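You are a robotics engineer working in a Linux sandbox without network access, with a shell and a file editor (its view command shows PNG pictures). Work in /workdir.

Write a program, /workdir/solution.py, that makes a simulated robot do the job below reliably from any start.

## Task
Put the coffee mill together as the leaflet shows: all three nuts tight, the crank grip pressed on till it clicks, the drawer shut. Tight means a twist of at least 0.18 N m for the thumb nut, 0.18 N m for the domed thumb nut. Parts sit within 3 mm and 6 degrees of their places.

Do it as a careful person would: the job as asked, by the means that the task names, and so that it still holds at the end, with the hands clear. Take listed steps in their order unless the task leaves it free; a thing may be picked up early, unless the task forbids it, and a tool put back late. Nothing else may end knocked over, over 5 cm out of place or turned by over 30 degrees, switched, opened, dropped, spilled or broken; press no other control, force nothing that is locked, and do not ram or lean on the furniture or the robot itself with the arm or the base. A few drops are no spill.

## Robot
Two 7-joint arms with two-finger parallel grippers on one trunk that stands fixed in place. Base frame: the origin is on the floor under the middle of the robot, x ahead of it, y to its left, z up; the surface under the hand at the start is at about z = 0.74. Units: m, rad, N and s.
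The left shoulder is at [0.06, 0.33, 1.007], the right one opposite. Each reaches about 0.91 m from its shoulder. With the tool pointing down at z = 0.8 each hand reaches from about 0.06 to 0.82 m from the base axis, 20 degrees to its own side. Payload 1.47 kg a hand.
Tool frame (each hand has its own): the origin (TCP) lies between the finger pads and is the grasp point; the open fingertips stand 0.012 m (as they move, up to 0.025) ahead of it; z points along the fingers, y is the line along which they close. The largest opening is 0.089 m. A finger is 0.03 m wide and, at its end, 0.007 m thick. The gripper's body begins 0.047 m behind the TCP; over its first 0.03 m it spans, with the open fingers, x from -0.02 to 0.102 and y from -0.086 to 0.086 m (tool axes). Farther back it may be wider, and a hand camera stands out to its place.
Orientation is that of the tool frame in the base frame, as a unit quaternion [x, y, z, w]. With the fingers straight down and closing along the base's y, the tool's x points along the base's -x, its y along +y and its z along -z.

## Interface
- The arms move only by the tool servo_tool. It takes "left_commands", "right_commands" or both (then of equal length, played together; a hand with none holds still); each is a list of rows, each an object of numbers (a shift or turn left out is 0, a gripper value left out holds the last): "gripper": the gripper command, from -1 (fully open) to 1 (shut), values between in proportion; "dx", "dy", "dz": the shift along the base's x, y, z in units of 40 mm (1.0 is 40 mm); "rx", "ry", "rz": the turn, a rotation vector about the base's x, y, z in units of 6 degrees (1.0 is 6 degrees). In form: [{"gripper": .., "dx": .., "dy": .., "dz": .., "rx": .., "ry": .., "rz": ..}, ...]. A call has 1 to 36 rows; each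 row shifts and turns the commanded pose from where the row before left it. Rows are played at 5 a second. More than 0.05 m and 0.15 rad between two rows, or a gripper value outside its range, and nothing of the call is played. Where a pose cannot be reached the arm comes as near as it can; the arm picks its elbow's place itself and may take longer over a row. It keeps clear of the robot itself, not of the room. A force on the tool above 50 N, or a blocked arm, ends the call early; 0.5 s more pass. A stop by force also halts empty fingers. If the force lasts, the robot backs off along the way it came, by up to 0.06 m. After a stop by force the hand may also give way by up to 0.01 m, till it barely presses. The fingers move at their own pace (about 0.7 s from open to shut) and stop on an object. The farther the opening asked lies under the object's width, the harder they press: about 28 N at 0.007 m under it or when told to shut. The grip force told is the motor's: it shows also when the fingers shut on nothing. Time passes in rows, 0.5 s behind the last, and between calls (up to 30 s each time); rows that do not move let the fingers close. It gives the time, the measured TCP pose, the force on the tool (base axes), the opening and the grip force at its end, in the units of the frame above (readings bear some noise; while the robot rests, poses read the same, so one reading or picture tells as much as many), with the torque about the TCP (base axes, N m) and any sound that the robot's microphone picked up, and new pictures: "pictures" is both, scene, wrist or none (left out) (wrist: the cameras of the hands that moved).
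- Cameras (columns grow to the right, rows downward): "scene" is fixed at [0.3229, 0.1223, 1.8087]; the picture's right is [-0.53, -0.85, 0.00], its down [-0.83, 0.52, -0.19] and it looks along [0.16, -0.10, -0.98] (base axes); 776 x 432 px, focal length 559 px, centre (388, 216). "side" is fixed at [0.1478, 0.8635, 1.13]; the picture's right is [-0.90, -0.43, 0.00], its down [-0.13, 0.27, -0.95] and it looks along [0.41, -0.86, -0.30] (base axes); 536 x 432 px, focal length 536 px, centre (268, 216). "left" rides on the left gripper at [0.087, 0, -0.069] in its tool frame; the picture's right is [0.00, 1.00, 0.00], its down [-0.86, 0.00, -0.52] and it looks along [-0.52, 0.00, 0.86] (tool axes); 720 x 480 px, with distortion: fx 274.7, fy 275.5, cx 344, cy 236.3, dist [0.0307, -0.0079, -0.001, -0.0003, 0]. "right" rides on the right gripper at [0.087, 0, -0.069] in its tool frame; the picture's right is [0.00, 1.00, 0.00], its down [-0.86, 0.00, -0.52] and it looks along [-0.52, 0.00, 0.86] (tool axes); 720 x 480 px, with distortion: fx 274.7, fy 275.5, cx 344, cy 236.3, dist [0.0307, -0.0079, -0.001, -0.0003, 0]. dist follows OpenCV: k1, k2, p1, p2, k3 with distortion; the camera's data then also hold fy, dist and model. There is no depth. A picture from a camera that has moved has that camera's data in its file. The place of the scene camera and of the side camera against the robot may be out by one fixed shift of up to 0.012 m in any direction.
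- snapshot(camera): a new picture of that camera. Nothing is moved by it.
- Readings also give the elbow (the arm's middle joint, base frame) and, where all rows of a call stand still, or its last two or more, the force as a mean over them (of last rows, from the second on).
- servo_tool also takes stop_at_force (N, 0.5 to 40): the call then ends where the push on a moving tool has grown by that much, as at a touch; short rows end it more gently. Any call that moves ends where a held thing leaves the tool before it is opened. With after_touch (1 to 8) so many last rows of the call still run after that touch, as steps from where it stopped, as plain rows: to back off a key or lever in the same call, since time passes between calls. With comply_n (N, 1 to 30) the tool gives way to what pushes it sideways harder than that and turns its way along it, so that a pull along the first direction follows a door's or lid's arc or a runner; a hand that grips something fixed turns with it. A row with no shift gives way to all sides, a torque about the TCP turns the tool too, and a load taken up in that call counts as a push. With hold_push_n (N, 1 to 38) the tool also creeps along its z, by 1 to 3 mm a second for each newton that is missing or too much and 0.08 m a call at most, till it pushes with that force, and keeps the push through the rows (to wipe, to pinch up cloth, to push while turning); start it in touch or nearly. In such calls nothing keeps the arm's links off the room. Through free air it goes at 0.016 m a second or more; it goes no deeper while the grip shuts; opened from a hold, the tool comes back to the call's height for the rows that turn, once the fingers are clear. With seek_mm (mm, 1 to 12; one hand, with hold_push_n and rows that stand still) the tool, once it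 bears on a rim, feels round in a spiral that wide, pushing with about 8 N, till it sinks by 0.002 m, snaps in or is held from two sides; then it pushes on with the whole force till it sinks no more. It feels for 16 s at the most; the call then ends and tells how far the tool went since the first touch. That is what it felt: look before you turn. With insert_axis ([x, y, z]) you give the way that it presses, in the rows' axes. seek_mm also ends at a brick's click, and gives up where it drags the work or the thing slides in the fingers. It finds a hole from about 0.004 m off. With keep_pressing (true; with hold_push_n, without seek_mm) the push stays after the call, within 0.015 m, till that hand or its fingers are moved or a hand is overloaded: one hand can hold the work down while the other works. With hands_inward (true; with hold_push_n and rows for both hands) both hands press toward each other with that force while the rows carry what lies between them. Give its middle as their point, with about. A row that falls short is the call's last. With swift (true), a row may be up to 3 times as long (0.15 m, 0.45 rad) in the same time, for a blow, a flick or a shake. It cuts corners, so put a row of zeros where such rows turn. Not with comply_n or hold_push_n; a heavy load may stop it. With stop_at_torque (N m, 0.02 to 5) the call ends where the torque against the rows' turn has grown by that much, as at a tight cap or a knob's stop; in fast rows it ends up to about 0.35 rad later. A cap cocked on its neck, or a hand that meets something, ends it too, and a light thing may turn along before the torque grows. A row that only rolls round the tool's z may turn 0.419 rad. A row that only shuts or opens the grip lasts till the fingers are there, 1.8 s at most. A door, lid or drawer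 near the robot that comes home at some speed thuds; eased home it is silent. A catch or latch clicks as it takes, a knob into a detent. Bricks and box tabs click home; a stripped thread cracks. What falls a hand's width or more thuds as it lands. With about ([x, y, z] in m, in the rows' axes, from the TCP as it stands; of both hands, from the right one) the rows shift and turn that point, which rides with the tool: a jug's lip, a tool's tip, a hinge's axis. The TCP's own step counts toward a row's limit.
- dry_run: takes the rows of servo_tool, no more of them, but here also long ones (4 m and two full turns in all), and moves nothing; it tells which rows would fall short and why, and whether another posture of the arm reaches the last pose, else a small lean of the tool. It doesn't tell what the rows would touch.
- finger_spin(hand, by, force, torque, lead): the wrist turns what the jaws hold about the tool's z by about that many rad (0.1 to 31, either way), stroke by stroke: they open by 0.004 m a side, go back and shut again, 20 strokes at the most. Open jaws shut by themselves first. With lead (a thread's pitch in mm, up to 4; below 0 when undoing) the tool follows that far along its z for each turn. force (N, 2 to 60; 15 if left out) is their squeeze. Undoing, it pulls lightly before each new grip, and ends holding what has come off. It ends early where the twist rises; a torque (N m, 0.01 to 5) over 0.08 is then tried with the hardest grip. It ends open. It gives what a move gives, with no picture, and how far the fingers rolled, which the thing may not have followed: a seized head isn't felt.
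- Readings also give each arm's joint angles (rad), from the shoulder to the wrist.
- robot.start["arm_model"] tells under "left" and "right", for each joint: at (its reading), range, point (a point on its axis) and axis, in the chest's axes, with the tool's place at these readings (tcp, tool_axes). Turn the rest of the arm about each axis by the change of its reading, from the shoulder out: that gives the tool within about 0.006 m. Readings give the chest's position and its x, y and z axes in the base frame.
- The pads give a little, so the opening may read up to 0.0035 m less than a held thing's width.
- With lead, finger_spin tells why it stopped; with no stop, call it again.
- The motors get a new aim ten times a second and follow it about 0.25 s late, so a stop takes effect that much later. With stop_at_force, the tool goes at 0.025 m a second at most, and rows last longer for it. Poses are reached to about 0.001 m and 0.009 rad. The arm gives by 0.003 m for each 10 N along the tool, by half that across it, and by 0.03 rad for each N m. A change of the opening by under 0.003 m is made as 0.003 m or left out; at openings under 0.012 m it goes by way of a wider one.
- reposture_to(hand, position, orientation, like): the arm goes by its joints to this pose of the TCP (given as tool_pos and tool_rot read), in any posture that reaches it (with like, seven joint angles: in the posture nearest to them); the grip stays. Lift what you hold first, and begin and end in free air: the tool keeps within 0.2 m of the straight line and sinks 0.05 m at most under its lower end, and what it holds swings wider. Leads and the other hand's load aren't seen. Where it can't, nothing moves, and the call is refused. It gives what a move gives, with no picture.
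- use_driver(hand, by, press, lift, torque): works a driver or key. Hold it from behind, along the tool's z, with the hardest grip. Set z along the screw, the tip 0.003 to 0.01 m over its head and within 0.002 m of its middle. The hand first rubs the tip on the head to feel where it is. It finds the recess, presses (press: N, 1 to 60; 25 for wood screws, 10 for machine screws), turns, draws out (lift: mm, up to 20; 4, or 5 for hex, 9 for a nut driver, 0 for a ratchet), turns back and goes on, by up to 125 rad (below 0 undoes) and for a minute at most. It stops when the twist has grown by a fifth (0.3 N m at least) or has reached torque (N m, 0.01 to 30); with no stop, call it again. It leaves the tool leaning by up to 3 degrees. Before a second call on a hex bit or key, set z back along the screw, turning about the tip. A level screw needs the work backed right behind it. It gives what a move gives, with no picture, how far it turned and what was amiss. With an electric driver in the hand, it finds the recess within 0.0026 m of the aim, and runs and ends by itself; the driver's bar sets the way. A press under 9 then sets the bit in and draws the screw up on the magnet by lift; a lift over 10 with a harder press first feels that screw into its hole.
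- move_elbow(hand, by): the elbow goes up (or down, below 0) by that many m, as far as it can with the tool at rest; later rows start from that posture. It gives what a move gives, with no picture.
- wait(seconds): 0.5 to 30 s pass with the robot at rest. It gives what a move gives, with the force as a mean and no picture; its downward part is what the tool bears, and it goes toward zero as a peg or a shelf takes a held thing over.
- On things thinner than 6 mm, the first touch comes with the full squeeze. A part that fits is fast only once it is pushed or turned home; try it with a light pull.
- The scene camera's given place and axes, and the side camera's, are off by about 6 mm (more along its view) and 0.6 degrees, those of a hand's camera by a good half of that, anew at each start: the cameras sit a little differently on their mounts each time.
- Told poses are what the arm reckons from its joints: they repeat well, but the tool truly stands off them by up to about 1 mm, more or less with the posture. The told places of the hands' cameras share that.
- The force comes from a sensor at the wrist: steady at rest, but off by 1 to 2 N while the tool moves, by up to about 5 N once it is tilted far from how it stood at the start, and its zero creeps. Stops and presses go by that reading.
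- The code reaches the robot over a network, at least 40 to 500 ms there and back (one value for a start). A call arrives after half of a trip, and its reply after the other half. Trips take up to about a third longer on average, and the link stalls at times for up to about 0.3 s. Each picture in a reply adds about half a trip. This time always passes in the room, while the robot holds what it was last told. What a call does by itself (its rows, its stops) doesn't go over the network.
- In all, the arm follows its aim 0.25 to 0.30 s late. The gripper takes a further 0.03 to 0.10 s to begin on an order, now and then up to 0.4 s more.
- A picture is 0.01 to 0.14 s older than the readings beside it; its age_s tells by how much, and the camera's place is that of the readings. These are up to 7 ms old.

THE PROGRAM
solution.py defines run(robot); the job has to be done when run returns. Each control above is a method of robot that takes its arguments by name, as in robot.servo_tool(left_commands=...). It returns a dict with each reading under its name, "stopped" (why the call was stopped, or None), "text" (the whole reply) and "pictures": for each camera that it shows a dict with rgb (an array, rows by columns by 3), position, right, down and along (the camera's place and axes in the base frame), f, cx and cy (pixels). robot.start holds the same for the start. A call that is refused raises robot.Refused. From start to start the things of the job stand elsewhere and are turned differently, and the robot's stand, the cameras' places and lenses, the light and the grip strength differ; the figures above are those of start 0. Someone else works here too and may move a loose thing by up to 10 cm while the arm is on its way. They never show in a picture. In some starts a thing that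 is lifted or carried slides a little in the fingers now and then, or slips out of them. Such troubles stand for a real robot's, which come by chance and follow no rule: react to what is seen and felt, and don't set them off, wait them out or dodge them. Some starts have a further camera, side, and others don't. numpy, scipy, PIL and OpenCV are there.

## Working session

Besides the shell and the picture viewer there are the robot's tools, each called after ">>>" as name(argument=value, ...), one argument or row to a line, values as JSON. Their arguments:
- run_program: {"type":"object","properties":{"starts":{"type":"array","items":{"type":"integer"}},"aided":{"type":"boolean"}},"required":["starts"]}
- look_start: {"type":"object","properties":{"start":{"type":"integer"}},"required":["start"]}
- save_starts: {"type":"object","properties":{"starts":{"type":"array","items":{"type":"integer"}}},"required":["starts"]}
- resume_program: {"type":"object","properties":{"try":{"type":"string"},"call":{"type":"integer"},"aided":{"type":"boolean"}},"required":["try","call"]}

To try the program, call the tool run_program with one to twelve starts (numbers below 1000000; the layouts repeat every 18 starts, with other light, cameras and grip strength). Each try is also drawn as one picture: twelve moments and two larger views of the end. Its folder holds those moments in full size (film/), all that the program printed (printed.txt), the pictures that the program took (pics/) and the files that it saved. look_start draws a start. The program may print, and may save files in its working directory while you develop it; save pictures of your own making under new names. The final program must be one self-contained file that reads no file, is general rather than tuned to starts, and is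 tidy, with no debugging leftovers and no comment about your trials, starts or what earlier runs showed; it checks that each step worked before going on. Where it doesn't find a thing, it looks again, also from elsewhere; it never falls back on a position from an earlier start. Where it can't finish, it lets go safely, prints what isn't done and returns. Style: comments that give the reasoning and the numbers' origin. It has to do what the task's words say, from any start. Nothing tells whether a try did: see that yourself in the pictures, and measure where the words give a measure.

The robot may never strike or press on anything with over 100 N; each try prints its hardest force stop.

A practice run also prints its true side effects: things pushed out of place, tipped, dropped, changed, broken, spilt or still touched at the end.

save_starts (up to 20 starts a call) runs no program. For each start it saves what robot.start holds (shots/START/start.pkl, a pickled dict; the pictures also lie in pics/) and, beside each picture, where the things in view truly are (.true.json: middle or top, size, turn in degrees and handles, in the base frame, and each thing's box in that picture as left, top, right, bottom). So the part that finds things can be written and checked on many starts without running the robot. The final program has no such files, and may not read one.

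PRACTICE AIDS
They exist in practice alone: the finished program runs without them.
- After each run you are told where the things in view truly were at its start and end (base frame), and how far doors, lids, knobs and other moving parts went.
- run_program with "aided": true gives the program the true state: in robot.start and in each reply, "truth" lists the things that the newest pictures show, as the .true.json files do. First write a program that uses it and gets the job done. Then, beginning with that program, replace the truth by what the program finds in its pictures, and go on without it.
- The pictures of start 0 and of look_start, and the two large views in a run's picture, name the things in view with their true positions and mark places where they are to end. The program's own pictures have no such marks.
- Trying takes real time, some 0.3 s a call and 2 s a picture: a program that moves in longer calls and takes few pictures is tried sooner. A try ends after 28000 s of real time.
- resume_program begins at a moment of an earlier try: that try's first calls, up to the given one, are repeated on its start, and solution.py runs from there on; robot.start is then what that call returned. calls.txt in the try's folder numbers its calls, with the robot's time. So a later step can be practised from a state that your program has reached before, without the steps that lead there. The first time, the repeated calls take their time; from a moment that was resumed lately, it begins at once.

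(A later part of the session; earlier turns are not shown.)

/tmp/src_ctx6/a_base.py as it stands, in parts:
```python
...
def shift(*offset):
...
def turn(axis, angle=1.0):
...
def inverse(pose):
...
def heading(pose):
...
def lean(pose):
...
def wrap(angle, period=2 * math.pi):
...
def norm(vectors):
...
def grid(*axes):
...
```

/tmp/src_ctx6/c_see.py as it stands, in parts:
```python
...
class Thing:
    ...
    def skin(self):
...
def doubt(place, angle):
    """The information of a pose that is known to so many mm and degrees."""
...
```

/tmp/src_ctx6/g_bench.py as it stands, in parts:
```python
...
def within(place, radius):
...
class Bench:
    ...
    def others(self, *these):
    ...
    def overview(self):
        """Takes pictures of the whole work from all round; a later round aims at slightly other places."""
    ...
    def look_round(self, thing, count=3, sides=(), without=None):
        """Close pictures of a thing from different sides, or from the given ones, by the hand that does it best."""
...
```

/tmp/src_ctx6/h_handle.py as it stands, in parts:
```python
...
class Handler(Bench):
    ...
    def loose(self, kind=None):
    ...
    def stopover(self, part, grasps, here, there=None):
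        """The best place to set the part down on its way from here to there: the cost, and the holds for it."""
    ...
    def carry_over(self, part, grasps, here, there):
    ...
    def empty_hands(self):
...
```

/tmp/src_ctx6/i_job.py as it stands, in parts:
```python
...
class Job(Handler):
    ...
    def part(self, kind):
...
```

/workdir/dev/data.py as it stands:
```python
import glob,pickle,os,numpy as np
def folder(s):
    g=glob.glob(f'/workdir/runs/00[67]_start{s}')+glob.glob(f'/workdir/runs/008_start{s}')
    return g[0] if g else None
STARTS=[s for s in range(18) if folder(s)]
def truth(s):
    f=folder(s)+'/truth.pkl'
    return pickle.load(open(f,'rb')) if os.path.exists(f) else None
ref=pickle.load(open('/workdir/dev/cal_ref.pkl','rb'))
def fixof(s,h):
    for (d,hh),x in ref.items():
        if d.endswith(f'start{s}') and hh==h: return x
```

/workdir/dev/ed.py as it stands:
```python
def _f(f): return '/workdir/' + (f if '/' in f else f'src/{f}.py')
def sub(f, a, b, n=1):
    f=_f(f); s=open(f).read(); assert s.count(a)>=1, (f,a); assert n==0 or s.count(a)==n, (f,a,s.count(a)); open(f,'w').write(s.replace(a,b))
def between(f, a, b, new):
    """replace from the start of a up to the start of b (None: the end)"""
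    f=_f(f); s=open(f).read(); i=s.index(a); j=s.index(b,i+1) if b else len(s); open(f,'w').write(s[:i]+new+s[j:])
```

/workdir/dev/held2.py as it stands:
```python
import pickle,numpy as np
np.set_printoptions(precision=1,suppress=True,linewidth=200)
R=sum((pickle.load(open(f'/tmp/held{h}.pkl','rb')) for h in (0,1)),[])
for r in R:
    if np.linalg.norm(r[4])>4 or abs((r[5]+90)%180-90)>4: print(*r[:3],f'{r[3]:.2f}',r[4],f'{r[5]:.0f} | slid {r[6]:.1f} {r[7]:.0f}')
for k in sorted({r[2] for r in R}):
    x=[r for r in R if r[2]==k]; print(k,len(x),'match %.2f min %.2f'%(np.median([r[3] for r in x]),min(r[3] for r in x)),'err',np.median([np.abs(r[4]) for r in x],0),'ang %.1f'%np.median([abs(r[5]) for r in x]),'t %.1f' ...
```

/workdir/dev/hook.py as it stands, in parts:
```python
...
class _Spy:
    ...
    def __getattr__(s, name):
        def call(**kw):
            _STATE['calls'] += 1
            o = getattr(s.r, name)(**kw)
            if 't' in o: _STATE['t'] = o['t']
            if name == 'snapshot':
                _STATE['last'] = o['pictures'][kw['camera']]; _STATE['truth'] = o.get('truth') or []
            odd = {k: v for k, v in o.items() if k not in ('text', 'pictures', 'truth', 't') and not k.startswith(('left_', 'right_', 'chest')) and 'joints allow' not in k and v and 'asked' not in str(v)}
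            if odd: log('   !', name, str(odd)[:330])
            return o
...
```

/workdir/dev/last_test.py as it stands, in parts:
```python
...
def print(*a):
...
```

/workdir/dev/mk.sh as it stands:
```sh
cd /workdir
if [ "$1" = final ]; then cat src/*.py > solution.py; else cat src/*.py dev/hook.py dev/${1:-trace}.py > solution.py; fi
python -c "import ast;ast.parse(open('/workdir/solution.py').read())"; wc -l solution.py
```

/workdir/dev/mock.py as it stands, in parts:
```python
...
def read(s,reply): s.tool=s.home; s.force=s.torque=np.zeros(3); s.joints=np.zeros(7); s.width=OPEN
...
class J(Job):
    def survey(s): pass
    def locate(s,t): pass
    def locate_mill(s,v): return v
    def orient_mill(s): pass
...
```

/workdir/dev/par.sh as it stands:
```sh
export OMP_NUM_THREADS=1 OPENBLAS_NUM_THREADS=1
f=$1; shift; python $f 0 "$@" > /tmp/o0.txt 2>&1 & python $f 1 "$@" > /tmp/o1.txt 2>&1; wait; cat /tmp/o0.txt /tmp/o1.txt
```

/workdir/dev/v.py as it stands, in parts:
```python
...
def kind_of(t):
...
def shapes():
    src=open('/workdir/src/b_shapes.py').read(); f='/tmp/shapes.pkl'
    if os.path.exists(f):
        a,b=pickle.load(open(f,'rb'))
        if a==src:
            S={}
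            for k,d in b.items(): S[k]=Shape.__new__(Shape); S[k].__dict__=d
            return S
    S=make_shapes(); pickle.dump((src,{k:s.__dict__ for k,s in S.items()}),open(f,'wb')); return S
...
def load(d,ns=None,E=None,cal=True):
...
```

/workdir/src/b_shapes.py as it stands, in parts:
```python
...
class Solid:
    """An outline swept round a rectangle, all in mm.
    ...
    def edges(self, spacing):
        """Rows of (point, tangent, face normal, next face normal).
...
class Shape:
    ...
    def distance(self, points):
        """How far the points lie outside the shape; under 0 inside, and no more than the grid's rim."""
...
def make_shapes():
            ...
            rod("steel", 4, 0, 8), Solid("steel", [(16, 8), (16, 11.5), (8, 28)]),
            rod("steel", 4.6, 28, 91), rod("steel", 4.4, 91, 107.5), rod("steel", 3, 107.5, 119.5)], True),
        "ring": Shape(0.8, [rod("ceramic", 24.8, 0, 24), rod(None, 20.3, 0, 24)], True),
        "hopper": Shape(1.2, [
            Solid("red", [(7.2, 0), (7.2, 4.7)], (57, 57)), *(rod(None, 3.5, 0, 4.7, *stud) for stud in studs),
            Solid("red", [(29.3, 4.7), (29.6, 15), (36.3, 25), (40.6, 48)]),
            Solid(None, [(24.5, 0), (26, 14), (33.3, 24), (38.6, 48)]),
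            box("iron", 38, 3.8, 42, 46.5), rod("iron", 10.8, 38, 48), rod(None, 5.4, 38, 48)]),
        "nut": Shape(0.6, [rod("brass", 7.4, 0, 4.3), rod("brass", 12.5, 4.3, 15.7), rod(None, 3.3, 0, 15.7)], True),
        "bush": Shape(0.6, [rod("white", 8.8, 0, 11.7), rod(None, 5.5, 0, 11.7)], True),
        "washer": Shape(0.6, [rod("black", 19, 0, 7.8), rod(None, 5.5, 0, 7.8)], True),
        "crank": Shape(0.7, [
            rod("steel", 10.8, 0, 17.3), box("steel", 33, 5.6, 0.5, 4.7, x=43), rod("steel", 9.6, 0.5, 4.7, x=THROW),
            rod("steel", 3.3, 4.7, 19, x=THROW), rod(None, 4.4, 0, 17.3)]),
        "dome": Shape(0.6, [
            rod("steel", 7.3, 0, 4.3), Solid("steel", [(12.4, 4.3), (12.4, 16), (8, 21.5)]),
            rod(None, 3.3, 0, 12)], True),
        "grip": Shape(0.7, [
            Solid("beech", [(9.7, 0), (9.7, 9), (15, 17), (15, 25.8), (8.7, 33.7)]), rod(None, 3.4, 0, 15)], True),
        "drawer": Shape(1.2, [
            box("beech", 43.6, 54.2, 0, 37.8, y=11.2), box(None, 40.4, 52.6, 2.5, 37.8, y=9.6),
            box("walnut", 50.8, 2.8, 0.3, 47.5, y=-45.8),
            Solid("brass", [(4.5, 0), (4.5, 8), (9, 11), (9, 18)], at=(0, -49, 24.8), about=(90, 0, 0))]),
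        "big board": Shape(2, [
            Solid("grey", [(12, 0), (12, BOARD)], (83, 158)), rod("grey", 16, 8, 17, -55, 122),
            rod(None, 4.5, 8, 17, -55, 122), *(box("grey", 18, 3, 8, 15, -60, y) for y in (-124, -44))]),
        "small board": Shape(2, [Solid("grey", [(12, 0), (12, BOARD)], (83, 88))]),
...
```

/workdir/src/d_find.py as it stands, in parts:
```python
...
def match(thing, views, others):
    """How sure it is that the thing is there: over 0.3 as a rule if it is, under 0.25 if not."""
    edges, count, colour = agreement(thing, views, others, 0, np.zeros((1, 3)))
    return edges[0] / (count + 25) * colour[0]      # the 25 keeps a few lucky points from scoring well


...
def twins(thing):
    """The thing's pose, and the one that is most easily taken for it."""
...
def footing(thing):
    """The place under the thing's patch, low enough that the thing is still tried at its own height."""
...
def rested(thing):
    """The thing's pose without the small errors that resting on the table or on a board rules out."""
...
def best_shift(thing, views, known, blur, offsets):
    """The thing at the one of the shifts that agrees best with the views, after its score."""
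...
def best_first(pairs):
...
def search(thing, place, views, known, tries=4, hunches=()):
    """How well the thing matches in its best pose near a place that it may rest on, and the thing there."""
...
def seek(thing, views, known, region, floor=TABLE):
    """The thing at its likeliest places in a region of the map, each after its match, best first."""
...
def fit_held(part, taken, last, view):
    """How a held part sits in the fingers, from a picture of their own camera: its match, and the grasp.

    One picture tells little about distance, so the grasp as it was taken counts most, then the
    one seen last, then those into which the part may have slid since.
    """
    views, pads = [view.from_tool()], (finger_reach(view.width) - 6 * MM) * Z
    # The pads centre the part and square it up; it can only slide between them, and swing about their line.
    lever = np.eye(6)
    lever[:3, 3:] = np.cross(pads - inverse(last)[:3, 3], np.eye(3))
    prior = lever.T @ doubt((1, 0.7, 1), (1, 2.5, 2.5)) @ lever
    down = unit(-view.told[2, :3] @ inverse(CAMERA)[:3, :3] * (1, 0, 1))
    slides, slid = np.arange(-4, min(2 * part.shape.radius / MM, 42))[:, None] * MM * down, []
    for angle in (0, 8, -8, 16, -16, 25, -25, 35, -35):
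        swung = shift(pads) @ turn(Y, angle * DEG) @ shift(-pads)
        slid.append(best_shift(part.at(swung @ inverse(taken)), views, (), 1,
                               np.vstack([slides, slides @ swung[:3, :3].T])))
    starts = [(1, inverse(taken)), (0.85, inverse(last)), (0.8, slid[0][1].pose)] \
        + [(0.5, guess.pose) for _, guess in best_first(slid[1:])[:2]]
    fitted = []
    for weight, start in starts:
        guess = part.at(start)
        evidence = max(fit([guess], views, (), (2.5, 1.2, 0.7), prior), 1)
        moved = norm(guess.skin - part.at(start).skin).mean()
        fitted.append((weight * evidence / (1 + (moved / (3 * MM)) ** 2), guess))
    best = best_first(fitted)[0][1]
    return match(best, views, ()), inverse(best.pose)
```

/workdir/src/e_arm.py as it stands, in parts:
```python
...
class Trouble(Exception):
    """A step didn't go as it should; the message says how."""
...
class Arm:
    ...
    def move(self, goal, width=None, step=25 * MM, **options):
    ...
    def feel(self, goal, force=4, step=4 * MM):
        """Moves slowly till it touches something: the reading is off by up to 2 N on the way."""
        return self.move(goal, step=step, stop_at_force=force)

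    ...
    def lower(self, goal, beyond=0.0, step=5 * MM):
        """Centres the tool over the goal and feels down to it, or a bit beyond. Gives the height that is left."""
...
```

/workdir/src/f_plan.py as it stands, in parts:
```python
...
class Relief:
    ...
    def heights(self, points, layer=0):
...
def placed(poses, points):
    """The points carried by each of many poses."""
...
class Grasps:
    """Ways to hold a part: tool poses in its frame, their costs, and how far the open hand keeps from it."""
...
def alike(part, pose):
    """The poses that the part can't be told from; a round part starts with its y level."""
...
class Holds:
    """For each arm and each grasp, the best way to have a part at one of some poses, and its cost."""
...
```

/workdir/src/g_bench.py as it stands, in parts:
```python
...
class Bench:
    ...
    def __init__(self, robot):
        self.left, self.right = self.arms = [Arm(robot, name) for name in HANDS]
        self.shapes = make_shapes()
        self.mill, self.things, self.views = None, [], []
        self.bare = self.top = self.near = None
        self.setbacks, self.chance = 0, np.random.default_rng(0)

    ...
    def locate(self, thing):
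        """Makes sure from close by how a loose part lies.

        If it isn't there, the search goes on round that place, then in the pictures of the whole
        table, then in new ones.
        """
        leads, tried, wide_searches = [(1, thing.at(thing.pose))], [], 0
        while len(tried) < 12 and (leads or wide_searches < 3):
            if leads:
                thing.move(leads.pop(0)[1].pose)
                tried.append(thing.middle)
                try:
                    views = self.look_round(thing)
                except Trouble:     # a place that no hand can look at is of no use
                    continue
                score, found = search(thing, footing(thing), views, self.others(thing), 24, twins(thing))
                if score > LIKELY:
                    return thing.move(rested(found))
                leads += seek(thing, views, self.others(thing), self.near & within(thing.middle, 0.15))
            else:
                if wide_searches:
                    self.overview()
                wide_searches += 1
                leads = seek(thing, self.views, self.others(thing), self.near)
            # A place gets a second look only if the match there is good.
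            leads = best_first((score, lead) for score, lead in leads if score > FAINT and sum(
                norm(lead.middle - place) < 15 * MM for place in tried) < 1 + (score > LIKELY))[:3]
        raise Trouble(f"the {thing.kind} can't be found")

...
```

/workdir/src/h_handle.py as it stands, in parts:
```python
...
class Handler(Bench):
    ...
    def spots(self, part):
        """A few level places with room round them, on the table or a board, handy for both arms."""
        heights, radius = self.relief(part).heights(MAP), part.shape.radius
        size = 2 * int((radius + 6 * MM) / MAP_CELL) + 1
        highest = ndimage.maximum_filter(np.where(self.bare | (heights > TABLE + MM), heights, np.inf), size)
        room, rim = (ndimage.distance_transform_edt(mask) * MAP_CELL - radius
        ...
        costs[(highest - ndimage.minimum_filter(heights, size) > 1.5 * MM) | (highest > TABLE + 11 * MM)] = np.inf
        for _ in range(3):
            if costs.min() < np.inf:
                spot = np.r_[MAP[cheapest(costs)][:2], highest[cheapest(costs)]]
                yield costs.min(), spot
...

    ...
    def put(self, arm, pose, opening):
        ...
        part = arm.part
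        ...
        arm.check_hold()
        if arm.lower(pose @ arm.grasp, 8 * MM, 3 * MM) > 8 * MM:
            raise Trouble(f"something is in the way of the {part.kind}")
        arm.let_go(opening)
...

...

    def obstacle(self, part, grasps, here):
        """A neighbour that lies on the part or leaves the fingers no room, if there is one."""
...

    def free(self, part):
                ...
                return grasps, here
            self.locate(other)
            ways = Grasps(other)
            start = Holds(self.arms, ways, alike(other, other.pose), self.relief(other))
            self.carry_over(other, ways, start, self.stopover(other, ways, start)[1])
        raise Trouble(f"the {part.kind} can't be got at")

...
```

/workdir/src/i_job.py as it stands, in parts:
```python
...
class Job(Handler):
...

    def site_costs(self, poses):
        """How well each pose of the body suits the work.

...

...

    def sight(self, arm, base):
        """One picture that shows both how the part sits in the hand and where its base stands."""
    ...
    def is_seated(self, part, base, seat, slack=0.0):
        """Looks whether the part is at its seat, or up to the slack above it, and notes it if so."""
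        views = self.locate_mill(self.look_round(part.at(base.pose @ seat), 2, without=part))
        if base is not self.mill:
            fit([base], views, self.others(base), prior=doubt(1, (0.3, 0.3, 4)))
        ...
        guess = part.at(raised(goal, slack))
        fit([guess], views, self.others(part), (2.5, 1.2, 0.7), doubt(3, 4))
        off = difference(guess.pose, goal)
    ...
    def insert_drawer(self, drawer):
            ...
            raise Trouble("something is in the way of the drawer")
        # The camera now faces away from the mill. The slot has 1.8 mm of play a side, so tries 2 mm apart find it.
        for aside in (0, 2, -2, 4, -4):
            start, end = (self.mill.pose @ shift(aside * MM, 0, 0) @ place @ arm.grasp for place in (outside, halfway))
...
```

View /workdir/view/a.png

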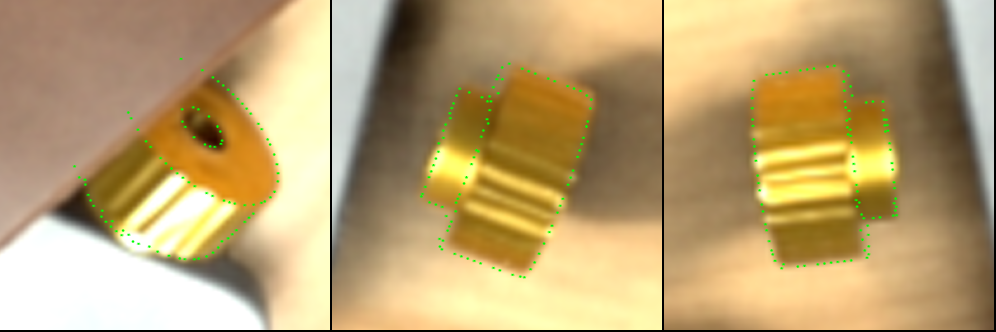

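```bash
cd /workdir; cat > /tmp/e.py <<'E'
exec(open('/workdir/dev/ed.py').read())
sub('b_shapes','rod("brass", 7.4, 0, 4.3), rod("brass", 12.5, 4.3, 15.7)','rod("brass", 7.4, 0, 4.9), rod("brass", 12.5, 4.9, 15.7)')
sub('b_shapes','rod("steel", 7.3, 0, 4.3), Solid("steel", [(12.4, 4.3), (12.4, 16), (8, 21.5)]),\n            rod(None, 3.3, 0, 12)','rod("steel", 7.8, 0, 4.9), Solid("steel", [(12.4, 4.9), (12.4, 16), (8, 21.2)]),\n            rod(None, 3.9, 0, 12)')
sub('b_shapes','[(9.7, 0), (9.7, 9), (15, 17), (15, 25.8), (8.7, 33.7)]','[(9.7, 0), (9.7, 7.2), (15, 16.4), (15, 26.4), (9, 33.5)]')
sub('d_find','''    return edges[0] / (count + 25) * colour[0]      # the 25 keeps a few lucky points from scoring well
''','''    # A lying nut's knurl runs across its outline and costs it a third; the 25 keeps lucky points from counting.
    knurl = 1 + 0.4 * math.sin(lean(thing.pose)) ** 2 * (thing.kind in ("nut", "dome"))
    return edges[0] / (count + 25) * colour[0] * knurl
''')
sub('d_find','''        slid.append(best_shift(part.at(swung @ inverse(taken)), views, (), 1,
                               np.vstack([slides, slides @ swung[:3, :3].T])))
''','''        guess, offsets = part.at(swung @ inverse(taken)), np.vstack([slides, slides @ swung[:3, :3].T])
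        gaps = guess.distance(pad - offsets[:, None]).min(1)
        slid.append(best_shift(guess, views, (), 1, offsets[gaps < gaps.min() + 1.5 * MM]))     # still on the pad
''')
sub('d_find','''    slides, slid = np.arange(-4, min(2 * part.shape.radius / MM, 42))[:, None] * MM * down, []
''','''    pad = pads + grid(range(-12, 13, 3), [view.width / 2 / MM], range(-15, 6, 2)).reshape(-1, 3) * MM
    slides, slid = np.arange(-4, 42)[:, None] * MM * down, []
''')
sub('d_find','[(0.5, guess.pose) for','[(0.4, guess.pose) for')
between('g_bench','        leads, tried, wide_searches','    def locate_mill','''        leads, looks, tried, wide_searches = [(1, thing.at(thing.pose))], [(0, thing)], [], 0
        while len(tried) < 12 and (leads or wide_searches < 3):
            if leads:
                thing.move(leads.pop(0)[1].pose)
                tried.append(thing.middle)
                try:
                    views = self.look_round(thing)
                except Trouble:     # a place that no hand can look at is of no use
                    continue
                looks.append(search(thing, footing(thing), views, self.others(thing), 80, twins(thing)))
                leads += [] if looks[-1][0] > LIKELY else seek(thing, views, self.others(thing),
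                                                               self.near & within(thing.middle, 0.15))
            else:
                if wide_searches:
                    self.overview()
                wide_searches += 1
                leads = seek(thing, self.views, self.others(thing), self.near)
            # A place gets a second look only if the match there is good.
            leads = best_first((score, lead) for score, lead in leads if score > FAINT and sum(
                norm(lead.middle - place) < 15 * MM for place in tried) < 1 + (score > LIKELY))[:3]
            # In glare or deep shade a weaker match will do, once new pictures have shown nothing better.
            score, found = best_first(looks)[0]
            if score > (LIKELY if leads or wide_searches < 2 else (LIKELY + FAINT) / 2):
                return thing.move(rested(found))
        raise Trouble(f"the {thing.kind} can't be found")

''')
# setting down and seating by touch
sub('h_handle','''        if arm.lower(pose @ arm.grasp, 8 * MM, 3 * MM) > 8 * MM:
''','''        # A small part may well rest on something else; it is looked at again before it is taken.
        if arm.lower(pose @ arm.grasp, 15 * MM, 3 * MM) > (4 if part is self.mill else 20) * MM:
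''')
# the site
between('i_job','    def site_costs','    def sight','''    def site_gaps(self, poses, part):
        """How far a part keeps from the body's base, 145 mm square, at each pose of that."""
        return norm((np.abs(placed(np.linalg.inv(poses), part.skin[:60])[..., :2]) - 0.0725).clip(0)).min(-1)

    def site_costs(self, poses):
        """How well each pose of the body suits the work.

        The left hand turns all three nuts. With the body turned 141 degrees from that arm's bearing,
        each stud leaves it the widest swing, the slot faces it, and the crank points between the arms.
        """
        middles = poses[:, :2, 3]
        bearings = np.arctan2(*(middles - self.left.shoulder[:2]).T[::-1])
        askew = wrap(np.arctan2(poses[:, 1, 0], poses[:, 0, 0]) - bearings + 141 * DEG)
        left, right = (norm(middles - arm.shoulder[:2]) for arm in self.arms)
        # A part that is closer than 12 mm is moved aside first, which caps its cost.
        return (askew / (20 * DEG)) ** 4 + ((left - 0.53) / 0.08) ** 4 + (right / 0.66) ** 12 \\
            + sum((0.035 / self.site_gaps(poses, part).clip(12 * MM)) ** 2 for part in self.loose())

    def site(self):
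        """The best pose for the body: off the boards, well on the table, and where wood shows or is only hidden."""
        body, wood = self.mill, self.bare.copy()
        for thing in (body, *self.loose()):
            wood |= within(thing.middle, thing.shape.radius + 0.02)
        free = (self.relief(body, *self.loose()).heights(MAP, 3) < TABLE + MM) \\
            & (ndimage.distance_transform_edt(self.top) * MAP_CELL > 0.02)
        places = MAP[::3, ::3][(free & within(self.left.shoulder, 0.64) & within(self.right.shoulder, 0.75))[::3, ::3]]
        poses = np.array([shift(place) @ turn(Z, math.atan2(*(place - self.left.shoulder)[1::-1]) + angle * DEG)
                          for place in places for angle in range(-161, -120, 10)] + [body.pose])
        sole = placed(poses, grid(*[np.linspace(-0.075, 0.075, 12)] * 2, [0]).reshape(-1, 3))
        cells = ((sole - MAP[0, 0]) / MAP_CELL + 0.5).astype(int)[..., :2].clip(0, np.array(free.shape) - 1).T
        costs = self.site_costs(poses) + np.where(free[tuple(cells)].all(0), 100 * (~wood[tuple(cells)]).mean(0), np.inf)
        costs[-1] = self.site_costs(poses[-1:])[0] - 2      # it stays unless another pose is clearly better
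        return poses[costs.argmin()]

    def place_body(self):
        self.empty_hands()
        if self.setbacks:       # something may have come to lie on the site
            self.survey()
        body = self.mill
        self.orient_mill()
        for _ in range(6):
            self.reserved = site = self.site()
            if np.array_equal(site, body.pose):
                return
            crowd = [part for part in self.loose() if self.site_gaps(site, part) < 12 * MM]
            if crowd:
                self.clear_away(crowd[0])
                continue
            grasps, relief = Grasps(body), self.relief(body)
            self.bare |= within(body.middle, 0.11)
            self.carry_over(body, grasps, *(Holds(self.arms, grasps, [pose], relief) for pose in (body.pose, site)))
            self.orient_mill()
        raise Trouble("the body doesn't come to stand as it should")

''')
sub('h_handle','''            self.locate(other)
            ways = Grasps(other)
            start = Holds(self.arms, ways, alike(other, other.pose), self.relief(other))
            self.carry_over(other, ways, start, self.stopover(other, ways, start)[1])
''','''            self.clear_away(other)
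''')
sub('h_handle','''    def obstacle(self''','''    def clear_away(self, part):
        self.locate(part)
        grasps = Grasps(part)
        here = Holds(self.arms, grasps, alike(part, part.pose), self.relief(part))
        self.carry_over(part, grasps, here, self.stopover(part, grasps, here)[1])

    def obstacle(self''')
sub('h_handle','''        for _ in range(3):
            if costs.min() < np.inf:''','''        costs[within(self.reserved[:3, 3], 0.115 + radius)] = np.inf
        for _ in range(3):
            if costs.min() < np.inf:''')
sub('g_bench','''        self.bare = self.top = self.near = None
''','''        self.bare = self.top = self.near = None     # maps: bare wood, the table's top, and what of that is in reach
        self.reserved = None        # the pose where the mill is built
''')
# the drawer
sub('i_job','''        # The camera now faces away from the mill. The slot has 1.8 mm of play a side, so tries 2 mm apart find it.
        for aside in (0, 2, -2, 4, -4):''','''        # The camera now faces away from the mill, so the slot is felt for; it has under 1 mm of play a side.
        for aside in (0, -1, 1, -2, 2, -3, 3, -4, 4):''')
sub('i_job','''        views = self.locate_mill(self.look_round(part.at(base.pose @ seat), 2, without=part))
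''','''        drawer = part.kind == "drawer"      # only its front shows, and the slot keeps it level
        sides = [heading(base.pose) - angle * DEG for angle in (55, 125) if drawer]
        views = self.locate_mill(self.look_round(part.at(base.pose @ seat), 2, sides, part))
''')
sub('i_job','''(2.5, 1.2, 0.7), doubt(3, 4))''','''(2.5, 1.2, 0.7), doubt((3, 3, 0.5), 0.3) if drawer else doubt(3, 4))''')
sub('dev/hook.py',"and 'joints allow' not in k and v","and 'joints allow' not in k and 'so far' not in k and v")
E
python /tmp/e.py; sh dev/par.sh dev/held.py; python dev/held2.py | grep slid; cat dev/mock.py
```

```text
028_start0 023 spindle 0.32 [-1.2  2.5 -3.1] 0 | slid 1.1 0
029_start24 040 ring 0.33 [ 2.1 -0.4  2.3] 7 | slid 2.2 -1
029_start24 041 ring 0.44 [-2.1 -0.6  1.4] -12 | slid 1.4 0
029_start28 145 spindle 0.20 [ -4.7  -4.  -11.6] 5 | slid 21.9 5
029_start28 149 spindle 0.23 [-0.   0.2  6.7] -4 | slid 22.0 -4
029_start28 150 spindle 0.23 [-6.4 -5.2 -4.4] 11 | slid 22.1 4
029_start27 078 bush 0.11 [-0.5  0.1  0.5] -175 | slid 2.3 -170
exec(open('/workdir/dev/v.py').read())
np.set_printoptions(precision=3,suppress=True,linewidth=200)
P=pickle.load(open('/workdir/dev/poses.pkl','rb'))
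make_shapes=lambda: S
class R:
    Refused=Exception; start={}
def read(s,reply): s.tool=s.home; s.force=s.torque=np.zeros(3); s.joints=np.zeros(7); s.width=OPEN
Arm.read=read
def send(s,steps,width=None,**o):
    for st in steps: s.tool=nudged(s.tool,st)
    if s.part: s.hold(s.part,s.grasp)
    return False
Arm.send=send; Arm.reaches=lambda s,p:True; Arm.holds=lambda s,k:True; Arm.look=lambda s:None
fit=lambda *a,**k:1; match=lambda *a:1; fit_held=lambda p,t,g,v:(1,g)
OUT=[]
def desc(arm,t): return f"{arm.name[0]} t{np.degrees(norm(swing(t))):.0f} s{Posture(arm.shoulder,t).spin/DEG:.0f}"
class J(Job):
    def survey(s): pass
    def locate(s,t): pass
    def locate_mill(s,v): return v
    def orient_mill(s): pass
    def choose(s,part,g,here,there):
        c=super().choose(part,g,here,there); arm=s.arms[c[0]]
        OUT.append(f"{part.kind}[{desc(arm,here.way(c)[0]@g.frames[c[1]])}>{desc(arm,there.way(c)[0]@g.frames[c[1]])[2:]} {here.costs[c]:.0f}+{there.costs[c]:.0f}+{g.costs[c[1]]:.0f}]"); return c
    def put(s,arm,pose,o): OUT.append(f"put{pose[:2,3].round(2)}"); super().put(arm,pose,o)
    def screw(s,nut,h=None):
        st,k=s.swing_round(nut,h); OUT.append(f"stroke{k/DEG:.0f}"+(' fork '+desc(s.right,s.right.tool) if h else ''))
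    def press_grip(s,g): pass
for st in [k for k in sorted(P) if len(sys.argv)<3 or str(k) in sys.argv[2:]][int(sys.argv[1])::2]:
    j=J(R); j.things=[Thing(k,S[k],p) for k,p in P[st]]; j.mill=[t for t in j.things if t.kind=='body'][0]
    j.near=j.top=(MAP[...,0]>0.31)&(np.abs(MAP[...,1])<0.62); j.bare=j.top&(j.relief().heights(MAP,3)<TABLE+MM)&~within(np.array([0.63,-0.46]),0.09)
    OUT.clear(); t0=time.time()
    for name,f,*a in j.steps():
        try: f(*a)
        except Trouble as e: OUT.append(f'!!! {name}: {e}'); break
    print(st,round(time.time()-t0),'s',' '.join(OUT),flush=True)
```

```bash
cd /workdir; cat > /tmp/t3.py <<'E'
exec(open('/workdir/dev/v.py').read())
for s in (27,21,23,18,20,32):
    d=f'/workdir/runs/029_start{s}'; out=[]; on=False
    for f in sorted(glob.glob(d+'/v[0-9]*.pkl')):
        x=pickle.load(open(f,'rb')); T={kind_of(t):t for t in x['truth']}
        on|=x['label']==('seated','crank')
        if on and 'crank' in T and 'body' in T:
            r=(f"{x['label'][0]}-{x['label'][1]}",round(wrap(T['crank']['yaw']-T['body']['yaw'],360)))
            if not out or out[-1][1]!=r[1]: out.append(r)
    print(s,out)
E
python /tmp/t3.py; for s in 27 18; do grep -v hardest runs/029_start$s/log.txt | sed -n '/fork/,/STEP 12/p' | grep -v "stop_at_torque False" | sed 's/lean 0\/0//g; s/  */ /g; s/stop_at_/s/' | cut -c1-170; done
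```

```text
27 [('seated-crank', 1), ('pick-dome', -2), ('seated-dome', -5), ('seated-dome', 7), ('seated-grip', 8)]
21 [('seated-crank', 2), ('seated-dome', 7), ('seated-dome', 2), ('seated-grip', 4)]
23 [('seated-crank', -3), ('seated-dome', -5), ('seated-dome', -4), ('seated-grip', -3)]
18 [('seated-crank', 0), ('seated-grip', -1), ('seated-grip', 0)]
20 [('seated-crank', 0), ('seated-dome', 1), ('seated-grip', 2)]
32 [('seated-crank', -1), ('seated-dome', -5), ('seated-dome', -1), ('seated-grip', -2), ('seated-grip', -1)]
[663 1409s] fork r t75 s-24 [ 0.74 0.76 0.6 2.14 0.74 -1.32 -0.53]
[663 1409s] stroke 125
[705 1506s] . storque True [ 0.4 0.2 -0.3] z 940.7 yaw -167 F [-1.3 1. -0.1] Tz -0.04 w 24.9
[707 1510s] . False [0. 0. 0.] z 942.4 yaw -110 F [-0.6 0.3 0.1] Tz 0.02 w 24.9
[708 1511s] . False [-0.1 0. 0. ] z 942.4 yaw -112 F [-0.1 0.2 -0.1] Tz 0.02 w 24.9
[709 1512s] . False [ 0. 0. -0.1] z 942.3 yaw -113 F [-0.1 0.8 -0.4] Tz 0.03 w 24.9
[710 1513s] . False [0. 0. 0.] z 942.3 yaw -116 F [-0.1 0.8 -0.3] Tz 0.02 w 24.9
[711 1514s] . False [-0.1 0. 0. ] z 942.3 yaw -118 F [-0.1 0.7 0.1] Tz 0.02 w 24.9
[712 1514s] . False [0. 0. 0.] z 942.3 yaw -120 F [ 0. 0.6 -0.4] Tz 0.01 w 24.9
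[713 1515s] . False [0. 0. 0.] z 942.3 yaw -121 F [-0.3 0.9 -0.3] Tz 0.02 w 24.9
[714 1516s] . False [0. 0.1 0. ] z 942.3 yaw -124 F [ 0. 0.5 -0.1] Tz 0.03 w 24.9
[715 1517s] . False [-0.1 0. 0. ] z 942.3 yaw -126 F [-0.1 0.7 0.1] Tz 0.03 w 24.9
[716 1518s] . False [0. 0. 0.] z 942.3 yaw -128 F [ 0. 0.5 -0.2] Tz 0.04 w 24.9
[717 1519s] . False [0.2 0.2 0. ] z 942.3 yaw -130 F [-1.5 -0.9 -0.3] Tz 0.03 w 24.9
[718 1520s] . False [-0.1 0. 0. ] z 942.3 yaw -131 F [-0.9 0.2 -0.1] Tz 0.04 w 24.9
[719 1521s] . False [-0.2 -0.1 0. ] z 942.3 yaw -134 F [-0.7 0.4 -0.4] Tz 0.02 w 24.9
[720 1522s] . False [-0.1 0. 0. ] z 942.3 yaw -135 F [-0.3 0.2 0. ] Tz 0.03 w 24.9
[721 1523s] . False [0.2 0.2 0. ] z 942.3 yaw -138 F [-0.8 0. -0.1] Tz 0.04 w 24.9
[722 1524s] . False [-0.2 -0.2 0. ] z 942.3 yaw -140 F [-0.4 0.9 0. ] Tz 0.03 w 24.9
[723 1524s] . False [0.2 0.3 0. ] z 942.3 yaw -142 F [-1.5 -0.9 -0.2] Tz 0.03 w 24.9
[724 1525s] . False [-0.1 0. 0. ] z 942.3 yaw -144 F [-0.7 0.2 -0.1] Tz 0.03 w 24.9
[725 1526s] . False [ 0. -0.1 0.1] z 942.4 yaw -146 F [-0.8 0.1 0.1] Tz 0.04 w 24.9
[726 1527s] . False [0. 0. 0.] z 942.4 yaw -148 F [-0.3 0.4 0. ] Tz 0.03 w 24.9
[727 1528s] . False [ 0.1 0.3 -0.1] z 942.3 yaw -150 F [-1.6 -0.8 -0.3] Tz 0.04 w 24.9
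[728 1529s] . False [-0.1 0. 0. ] z 942.3 yaw -152 F [-0.8 0.1 -0.2] Tz 0.05 w 24.9
[729 1530s] . False [-0.2 -0.2 0.1] z 942.4 yaw -154 F [-0.7 0.1 -0.3] Tz 0.05 w 24.9
[730 1531s] . False [ 0.1 0.2 -0.1] z 942.3 yaw -156 F [-1.5 -0.8 -0.2] Tz 0.04 w 24.9
[731 1532s] . False [0.2 0. 0. ] z 942.3 yaw -158 F [-1.4 0.2 -0.3] Tz 0.04 w 24.9
[732 1532s] . False [-0.1 -0.2 0. ] z 942.3 yaw -160 F [-0.9 0.5 -0.1] Tz 0.05 w 24.9
[733 1533s] . False [-0.1 0. 0. ] z 942.3 yaw -161 F [-0.5 0.4 0.3] Tz 0.04 w 24.9
[734 1534s] . False [0.2 0.1 0. ] z 942.3 yaw -164 F [-1.8 1.6 0.1] Tz 0.04 w 24.9
[735 1535s] . False [-0.1 0. 0. ] z 942.3 yaw -166 F [-2.3 1.9 0.6] Tz -0.01 w 24.9
[736 1536s] . False [ 0.1 -0.1 0. ] z 942.3 yaw -167 F [-0.8 1.4 -0.2] Tz 0.04 w 24.9
[737 1537s] . False [-0.1 0.1 0. ] z 942.3 yaw -170 F [-0.6 1. 0.1] Tz 0.03 w 24.9
[738 1538s] . False [-0.1 0. 0. ] z 942.3 yaw -172 F [-0.3 1.1 -0.2] Tz 0.03 w 24.9
[739 1539s] . False [0. 0.1 0. ] z 942.3 yaw -174 F [-0.1 1. 0.1] Tz 0.04 w 24.9
[740 1540s] . False [ 0.2 -0.1 0. ] z 942.3 yaw -176 F [-1.7 2.6 0.3] Tz 0.05 w 24.9
[741 1540s] . False [-0.3 0.1 0. ] z 942.3 yaw -178 F [-0.8 1.2 -0.2] Tz 0.05 w 24.9
[742 1541s] . False [ 0.2 -0.1 -0.1] z 942.2 yaw -180 F [-0.6 1.4 0.1] Tz 0.06 w 24.9
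[743 1542s] . False [-0.1 0.1 0.1] z 942.3 yaw 179 F [-0.6 0.7 -0.3] Tz 0.05 w 24.9
[744 1543s] . False [ 0.1 0. -0.1] z 942.2 yaw 176 F [-0.9 1.2 0. ] Tz 0.06 w 24.9
[745 1544s] . False [0.2 0. 0. ] z 942.2 yaw 174 F [-2.3 2.3 0.2] Tz 0.06 w 24.9
[746 1545s] . False [-0.2 0.1 0. ] z 942.2 yaw 172 F [-1.4 1.7 0. ] Tz 0.05 w 24.9
[747 1546s] . False [0. 0. 0.] z 942.2 yaw 171 F [-0.5 1.2 -0.1] Tz 0.05 w 24.9
[748 1547s] . False [ 0.1 -0.1 0. ] z 942.2 yaw 169 F [-2.4 2.1 0.4] Tz 0.06 w 24.9
[749 1548s] . False [0. 0.1 0. ] z 942.2 yaw 167 F [-0.6 1.5 0. ] Tz 0.06 w 24.9
[750 1548s] . False [-0.1 0. 0. ] z 942.2 yaw 164 F [ 0. 1.2 -0.1] Tz 0.06 w 24.9
[751 1549s] . False [0.1 0. 0. ] z 942.2 yaw 163 F [-2.4 2.1 0.5] Tz 0.06 w 24.9
[752 1550s] . False [-0.1 0. 0. ] z 942.2 yaw 160 F [-1.1 1.4 0.3] Tz 0.06 w 24.9
[753 1551s] . False [0.4 0.1 0. ] z 942.2 yaw 159 F [-2.2 2.3 0.1] Tz 0.07 w 24.9
[754 1552s] . False [-0.3 0. 0. ] z 942.2 yaw 156 F [-1.8 1.4 0. ] Tz 0.07 w 24.9
[755 1553s] . False [ 0.2 0. -0.1] z 942.1 yaw 154 F [-2.6 2.2 0.4] Tz 0.06 w 24.9
[756 1554s] . False [-0.4 0.1 0.3] z 942.4 yaw 152 F [-1.5 1.2 0. ] Tz 0.06 w 24.9
[757 1555s] . False [ 0.2 -0.1 -0.1] z 942.3 yaw 150 F [-2.4 2. 0.4] Tz 0.06 w 24.9
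[758 1556s] . False [-0.1 0. 0. ] z 942.3 yaw 148 F [-0.9 1.2 -0.3] Tz 0.06 w 24.9
[759 1556s] . False [0.1 0. 0. ] z 942.3 yaw 146 F [-2.6 2.3 0.5] Tz 0.08 w 24.9
[760 1557s] . False [-0.2 0.1 0. ] z 942.3 yaw 145 F [-1.6 1.2 0. ] Tz 0.09 w 24.9
[761 1558s] . False [ 0.2 -0.1 0. ] z 942.3 yaw 143 F [-2.5 2. 0.6] Tz 0.07 w 24.9
[762 1559s] . False [-0.1 0.1 0. ] z 942.3 yaw 141 F [-0.6 1.3 -0.1] Tz 0.09 w 24.9
[763 1560s] . False [0.1 0. 0. ] z 942.3 yaw 139 F [-2.6 1.8 0.2] Tz 0.09 w 24.9
[764 1561s] . False [0.2 0.1 0. ] z 942.3 yaw 136 F [-2.4 1.7 0. ] Tz 0.11 w 24.9
[765 1562s] . False [-0.2 0. 0. ] z 942.3 yaw 134 F [-0.7 0.6 0.1] Tz 0.1 w 24.9
[766 1563s] . False [0.1 0. 0. ] z 942.3 yaw 132 F [-2.9 2.1 -0.2] Tz 0.11 w 24.9
[767 1564s] . False [-0.1 0. 0. ] z 942.3 yaw 130 F [-0.8 0.6 0. ] Tz 0.11 w 24.9
[768 1565s] . False [0.1 0. 0. ] z 942.3 yaw 129 F [-2.7 2.1 0. ] Tz 0.11 w 24.9
[770 1569s] . False [0. 0. 0.] z 943.2 yaw -110 F [-0.2 0.7 -0.1] Tz 0.11 w 24.9
[771 1570s] . False [0. 0. 0.] z 943.2 yaw -112 F [-0.6 0.3 -0.3] Tz 0.13 w 24.9
[772 1571s] . False [-0.1 0. 0. ] z 943.2 yaw -114 F [-0.1 0.4 0. ] Tz 0.14 w 24.9
[773 1572s] . False [0. 0. 0.] z 943.2 yaw -116 F [ 0. 0.3 -0.3] Tz 0.12 w 24.9
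[774 1572s] . False [0. 0. 0.] z 943.2 yaw -118 F [ 0.2 0.4 -0.1] Tz 0.11 w 24.9
[775 1573s] . False [0. 0. 0.] z 943.2 yaw -120 F [-0.3 0.8 -0.1] Tz 0.1 w 24.9
[776 1574s] . False [0. 0. 0.] z 943.2 yaw -122 F [0.1 0.6 0.2] Tz 0.13 w 24.9
[777 1575s] . False [-0.1 0. 0. ] z 943.2 yaw -124 F [0. 0.6 0.4] Tz 0.11 w 24.9
[778 1576s] . False [0. 0. 0.] z 943.2 yaw -126 F [-0.3 0.6 0. ] Tz 0.13 w 24.9
[779 1577s] . False [0. 0. 0.] z 943.2 yaw -128 F [-0.4 0.4 -0.1] Tz 0.13 w 24.9
[780 1578s] . False [0. 0. 0.] z 943.2 yaw -130 F [-0.2 0.6 0. ] Tz 0.13 w 24.9
[781 1579s] . False [0. 0. 0.] z 943.2 yaw -131 F [0.2 0.3 0. ] Tz 0.16 w 24.9
[782 1580s] . False [ 0. 0.1 -0.1] z 943.1 yaw -134 F [0.6 0.6 0. ] Tz 0.14 w 24.9
[783 1580s] . False [0. 0. 0.] z 943.1 yaw -136 F [-0.1 0.2 -0.3] Tz 0.14 w 24.9
[784 1581s] . False [0. 0. 0.] z 943.1 yaw -138 F [0.4 0.3 0.1] Tz 0.16 w 24.9
[785 1582s] . False [0. 0. 0.] z 943.1 yaw -140 F [ 0. 0.2 -0.1] Tz 0.16 w 24.9
[786 1583s] . False [0. 0. 0.] z 943.1 yaw -142 F [ 0.3 0.5 -0.2] Tz 0.16 w 24.9
[787 1584s] . False [0. 0. 0.] z 943.1 yaw -144 F [ 0. 0.3 -0.2] Tz 0.15 w 24.9
[788 1585s] . False [-0.1 0. 0. ] z 943.1 yaw -146 F [ 0. 0.3 -0.2] Tz 0.19 w 24.9
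[789 1586s] . False [0. 0. 0.] z 943.1 yaw -148 F [-0.1 0.4 0. ] Tz 0.19 w 24.9
[790 1587s] . False [0.1 0. 0. ] z 943.1 yaw -150 F [ 0.3 0.3 -0.2] Tz 0.18 w 24.9
[791 1588s] . False [0. 0. 0.] z 943.1 yaw -152 F [0.1 0.4 0.2] Tz 0.16 w 24.9
[792 1588s] . False [0. 0. 0.] z 943.1 yaw -154 F [-0.2 0.4 0. ] Tz 0.15 w 24.9
[793 1589s] . False [0. 0. 0.] z 943.1 yaw -156 F [0.5 0.4 0.2] Tz 0.14 w 24.9
[794 1590s] . False [0. 0. 0.] z 943.1 yaw -158 F [-0.3 0.5 -0.2] Tz 0.11 w 24.9
[795 1591s] . False [0. 0. 0.] z 943.1 yaw -160 F [ 0.2 0.6 -0.3] Tz 0.05 w 24.3
[796 1592s] . False [0. 0. 0.] z 943.1 yaw -162 F [-0.1 0.4 -0.1] Tz 0.09 w 24.3
[797 1593s] . False [0. 0.1 0. ] z 943.1 yaw -164 F [ 0.1 0.2 -0.1] Tz 0.17 w 23.9
[798 1594s] . False [ 0.2 -0.1 0. ] z 943.1 yaw -166 F [-0.2 0.5 0. ] Tz 0.2 w 23.9
[799 1595s] . False [0. 0. 0.] z 943.1 yaw -168 F [0.1 0.5 0.1] Tz 0.21 w 23.9
[800 1596s] . False [-0.1 0. 0. ] z 943.1 yaw -170 F [0. 0.2 0.1] Tz 0.21 w 23.9
[801 1596s] . False [0. 0.1 0. ] z 943.1 yaw -172 F [-0.1 0.3 0. ] Tz 0.22 w 23.9
[802 1597s] . False [ 0. 0. -0.1] z 943.0 yaw -174 F [0.3 0.2 0. ] Tz 0.2 w 23.9
[803 1598s] . False [0. 0. 0.] z 943.0 yaw -176 F [-0.1 0.1 0. ] Tz 0.2 w 23.9
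[804 1599s] . False [0. 0. 0.] z 943.0 yaw -178 F [ 0.2 0. -0.1] Tz 0.23 w 23.9
[805 1600s] . False [0. 0. 0.] z 943.0 yaw -179 F [ 0. 0.3 -0.2] Tz 0.21 w 23.9
[806 1601s] . False [0. 0. 0.] z 943.0 yaw 179 F [ 0. 0.2 -0.1] Tz 0.22 w 23.9
[807 1602s] . False [0. 0. 0.] z 943.0 yaw 176 F [0.2 0.4 0.1] Tz 0.23 w 24.3
[808 1603s] . False [0. 0. 0.] z 943.0 yaw 174 F [ 0.1 0.2 -0.1] Tz 0.24 w 24.3
[809 1604s] . False [0. 0. 0.] z 943.0 yaw 172 F [ 0.1 0.3 -0.2] Tz 0.24 w 24.3
[810 1604s] . False [0. 0. 0.] z 943.0 yaw 170 F [ 0. 0. -0.4] Tz 0.25 w 24.3
[811 1605s] . False [0. 0. 0.] z 943.0 yaw 168 F [ 0. -0.1 0.3] Tz 0.25 w 24.3
[812 1606s] . False [0. 0. 0.] z 943.0 yaw 166 F [-0.2 -0.2 0. ] Tz 0.26 w 24.3
[813 1607s] . False [0. 0. 0.] z 943.0 yaw 164 F [0.2 0.2 0. ] Tz 0.27 w 24.3
[814 1608s] . False [0. 0. 0.] z 943.0 yaw 163 F [ 0.1 -0.2 0.1] Tz 0.26 w 24.3
[815 1609s] . False [0. 0. 0.] z 943.0 yaw 161 F [ 0.3 -0.2 -0.2] Tz 0.33 w 24.3
[816 1610s] screwed
[825 1631s] seated True dome 0.41 [ 0.2 0.7 -0.9] [-1. -1. 0.] | mill 0.36 err [0.1 0.1 0. ] yaw 0.3
[825 1631s] STEP 11 press the grip on cpu 198
[831 1646s] close grip 0.44 err [-0.3 0.2 -0.4] 
[834 1656s] plan grip r t0 s26 > r t0 s5 0+1+0
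[841 1667s] picked w 29.6 F [-1.4 1.2 0.2]
[844 1673s] sight held 0.26 [-0.3 0.2 0.2] [-0.1 -1.4 0. ] err [0.3 0.6 0.1] lean 1/0 | base 0.55 err [-0.3 0.1 0.3] yaw 0.2 rel [ 0.5 0.5 -0.2]
[848 1677s] sight held 0.28 [-0.1 0.1 0.1] [ 0.1 -1.1 0. ] err [ 0.5 0.8 -0.3] lean 0/1 | base 0.55 err [0.1 0.3 0.3] yaw 0.3 rel [ 0.4 0.6 -0.6]
[849 1681s] . sforce True [ -0.7 0.7 -20.5] z 935.7 yaw -114 F [-1.5 1.2 1.1] Tz 0.02 w 29.6
[849 1681s] work_in True [-0.4 0.6 1.2] F [-1.5 1.2 1.1]
[856 1696s] seated True grip 0.40 [ 0.1 0.3 -0.1] [-1. -1. -0.] | mill 0.42 err [ 0.5 1.5 -0.2] yaw 0.4
[869 1716s] . sforce True [ 0. -1.2 -4.9] z 958.0 yaw 150 F [-0.6 0.2 0.8] Tz -0.02 w 0.0
[870 1720s] . hold_push_n False [ 0.4 -0.6 -0.5] z 957.5 yaw 150 F [-2.6 -0.2 12.1] Tz -0.01 w 0.0
[871 1723s] . hold_push_n False [ 0.3 -1. -1.2] z 956.3 yaw 150 F [-5.7 -0.8 19.7] Tz 0.02 w 0.0
[877 1734s] seated True grip 0.37 [-0.1 -0.8 1.1] [-1. 0. -0.] | mill 0.40 err [ 0.1 1.3 -0.1] yaw 0.2
[877 1734s] STEP 12 put the drawer in cpu 205
[597 1196s] fork r t75 s-50 [ 0.61 0.36 0.75 2.27 -1.79 1.39 2.48]
[597 1196s] stroke 125
[637 1296s] . storque True [0. 0.4 0. ] z 941.7 yaw -152 F [ 1. 0.7 -0.2] Tz -0.04 w 24.6
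[639 1300s] . False [0. 0.1 0. ] z 942.2 yaw -125 F [ 0.7 -0.1 0. ] Tz 0.05 w 24.2
[640 1300s] . False [ 0. -0.1 0. ] z 942.2 yaw -127 F [0.3 0.1 0. ] Tz 0.04 w 24.2
[641 1301s] . False [0. 0. 0.] z 942.2 yaw -129 F [ 0.2 -0.1 -0.2] Tz 0.1 w 24.2
[642 1302s] . False [0. 0. 0.] z 942.2 yaw -130 F [ 0.1 -0.2 -0.1] Tz 0.13 w 24.2
[643 1303s] . False [0. 0. 0.] z 942.2 yaw -132 F [ 0.2 0. -0.2] Tz 0.16 w 24.2
[644 1304s] . False [0. 0. 0.] z 942.2 yaw -135 F [ 0.1 -0.2 -0.3] Tz 0.21 w 24.2
[645 1305s] . False [ 0. -0.1 0. ] z 942.2 yaw -136 F [ 0.1 -0.1 -0.2] Tz 0.2 w 24.2
[646 1306s] . False [-0.2 0.3 0. ] z 942.2 yaw -138 F [ 0.4 -0.7 -0.3] Tz 0.22 w 24.2
[647 1307s] . False [ 0.1 -0.1 0. ] z 942.2 yaw -140 F [ 0.4 -0.4 -0.4] Tz 0.23 w 24.6
[648 1308s] . False [ 0.1 0. -0.1] z 942.1 yaw -143 F [ 0.4 -0.3 -0.3] Tz 0.26 w 24.6
[649 1309s] . False [ 0. -0.1 0. ] z 942.1 yaw -144 F [ 0.4 -0.5 -0.2] Tz 0.28 w 24.6
[650 1310s] screwed
[659 1332s] seated True dome 0.46 [0.2 0.1 0.1] [0. 0. 0.] | mill 0.44 err [-0.2 -0.4 0.1] yaw -0.4
[659 1332s] STEP 11 press the grip on cpu 190
[665 1347s] close grip 0.43 err [ 0.2 -0.2 -0.1] 
[666 1347s] plan grip r t0 s81 > r t0 s-7 0+1+0
[679 1369s] picked w 29.6 F [-0.1 0.1 -0.5]
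[682 1375s] sight held 0.26 [-0.1 0.2 -0.3] [ 0.1 -1.4 0.1] err [ 0.6 -0.2 0.3] lean 1/0 | base 0.56 err [ 0.8 -1.2 0.7] yaw -0.0 rel [-0.2 1. -0.4]
[685 1378s] sight held 0.25 [-0. 0.3 -0.6] [ 0.1 -2. 0.2] err [ 0.9 -0.4 0.9] lean 1/1 | base 0.54 err [ 1.2 -1.4 0.9] yaw -0.1 rel [-0.2 1. 0.1]
[690 1385s] . sforce True [ -1.5 0.8 -21.3] z 934.7 yaw -134 F [-0.8 -0.2 0.4] Tz 0.0 w 29.6
[690 1385s] work_in True [-1.3 0.8 0.2] F [-0.8 -0.2 0.4]
[696 1399s] seated True grip 0.37 [ 0. 1.4 -0.3] [-0. -1. 0.] | mill 0.37 err [ 0.3 -1. -0. ] yaw -0.1
[700 1410s] . sforce True [ 0.7 -0.5 -6.5] z 956.0 yaw 150 F [-0.5 0.2 0.9] Tz -0.01 w 0.0
[701 1413s] . hold_push_n False [ 0.6 -1. -0.9] z 955.1 yaw 150 F [-1.5 0. 12.5] Tz -0.01 w 0.0
[702 1416s] ! servo_tool {'heard': 'snap'}
[702 1416s] . hold_push_n False [-0.6 -1.3 -1.2] z 953.9 yaw 150 F [-8.3 0.2 20.4] Tz 0.04 w 0.0
[708 1430s] seated True grip 0.32 [-0.5 -0.2 1.6] [0. 1. 0.] | mill 0.34 err [-0.3 0.6 -0.1] yaw -0.1
[708 1430s] STEP 12 put the drawer in cpu 195
```

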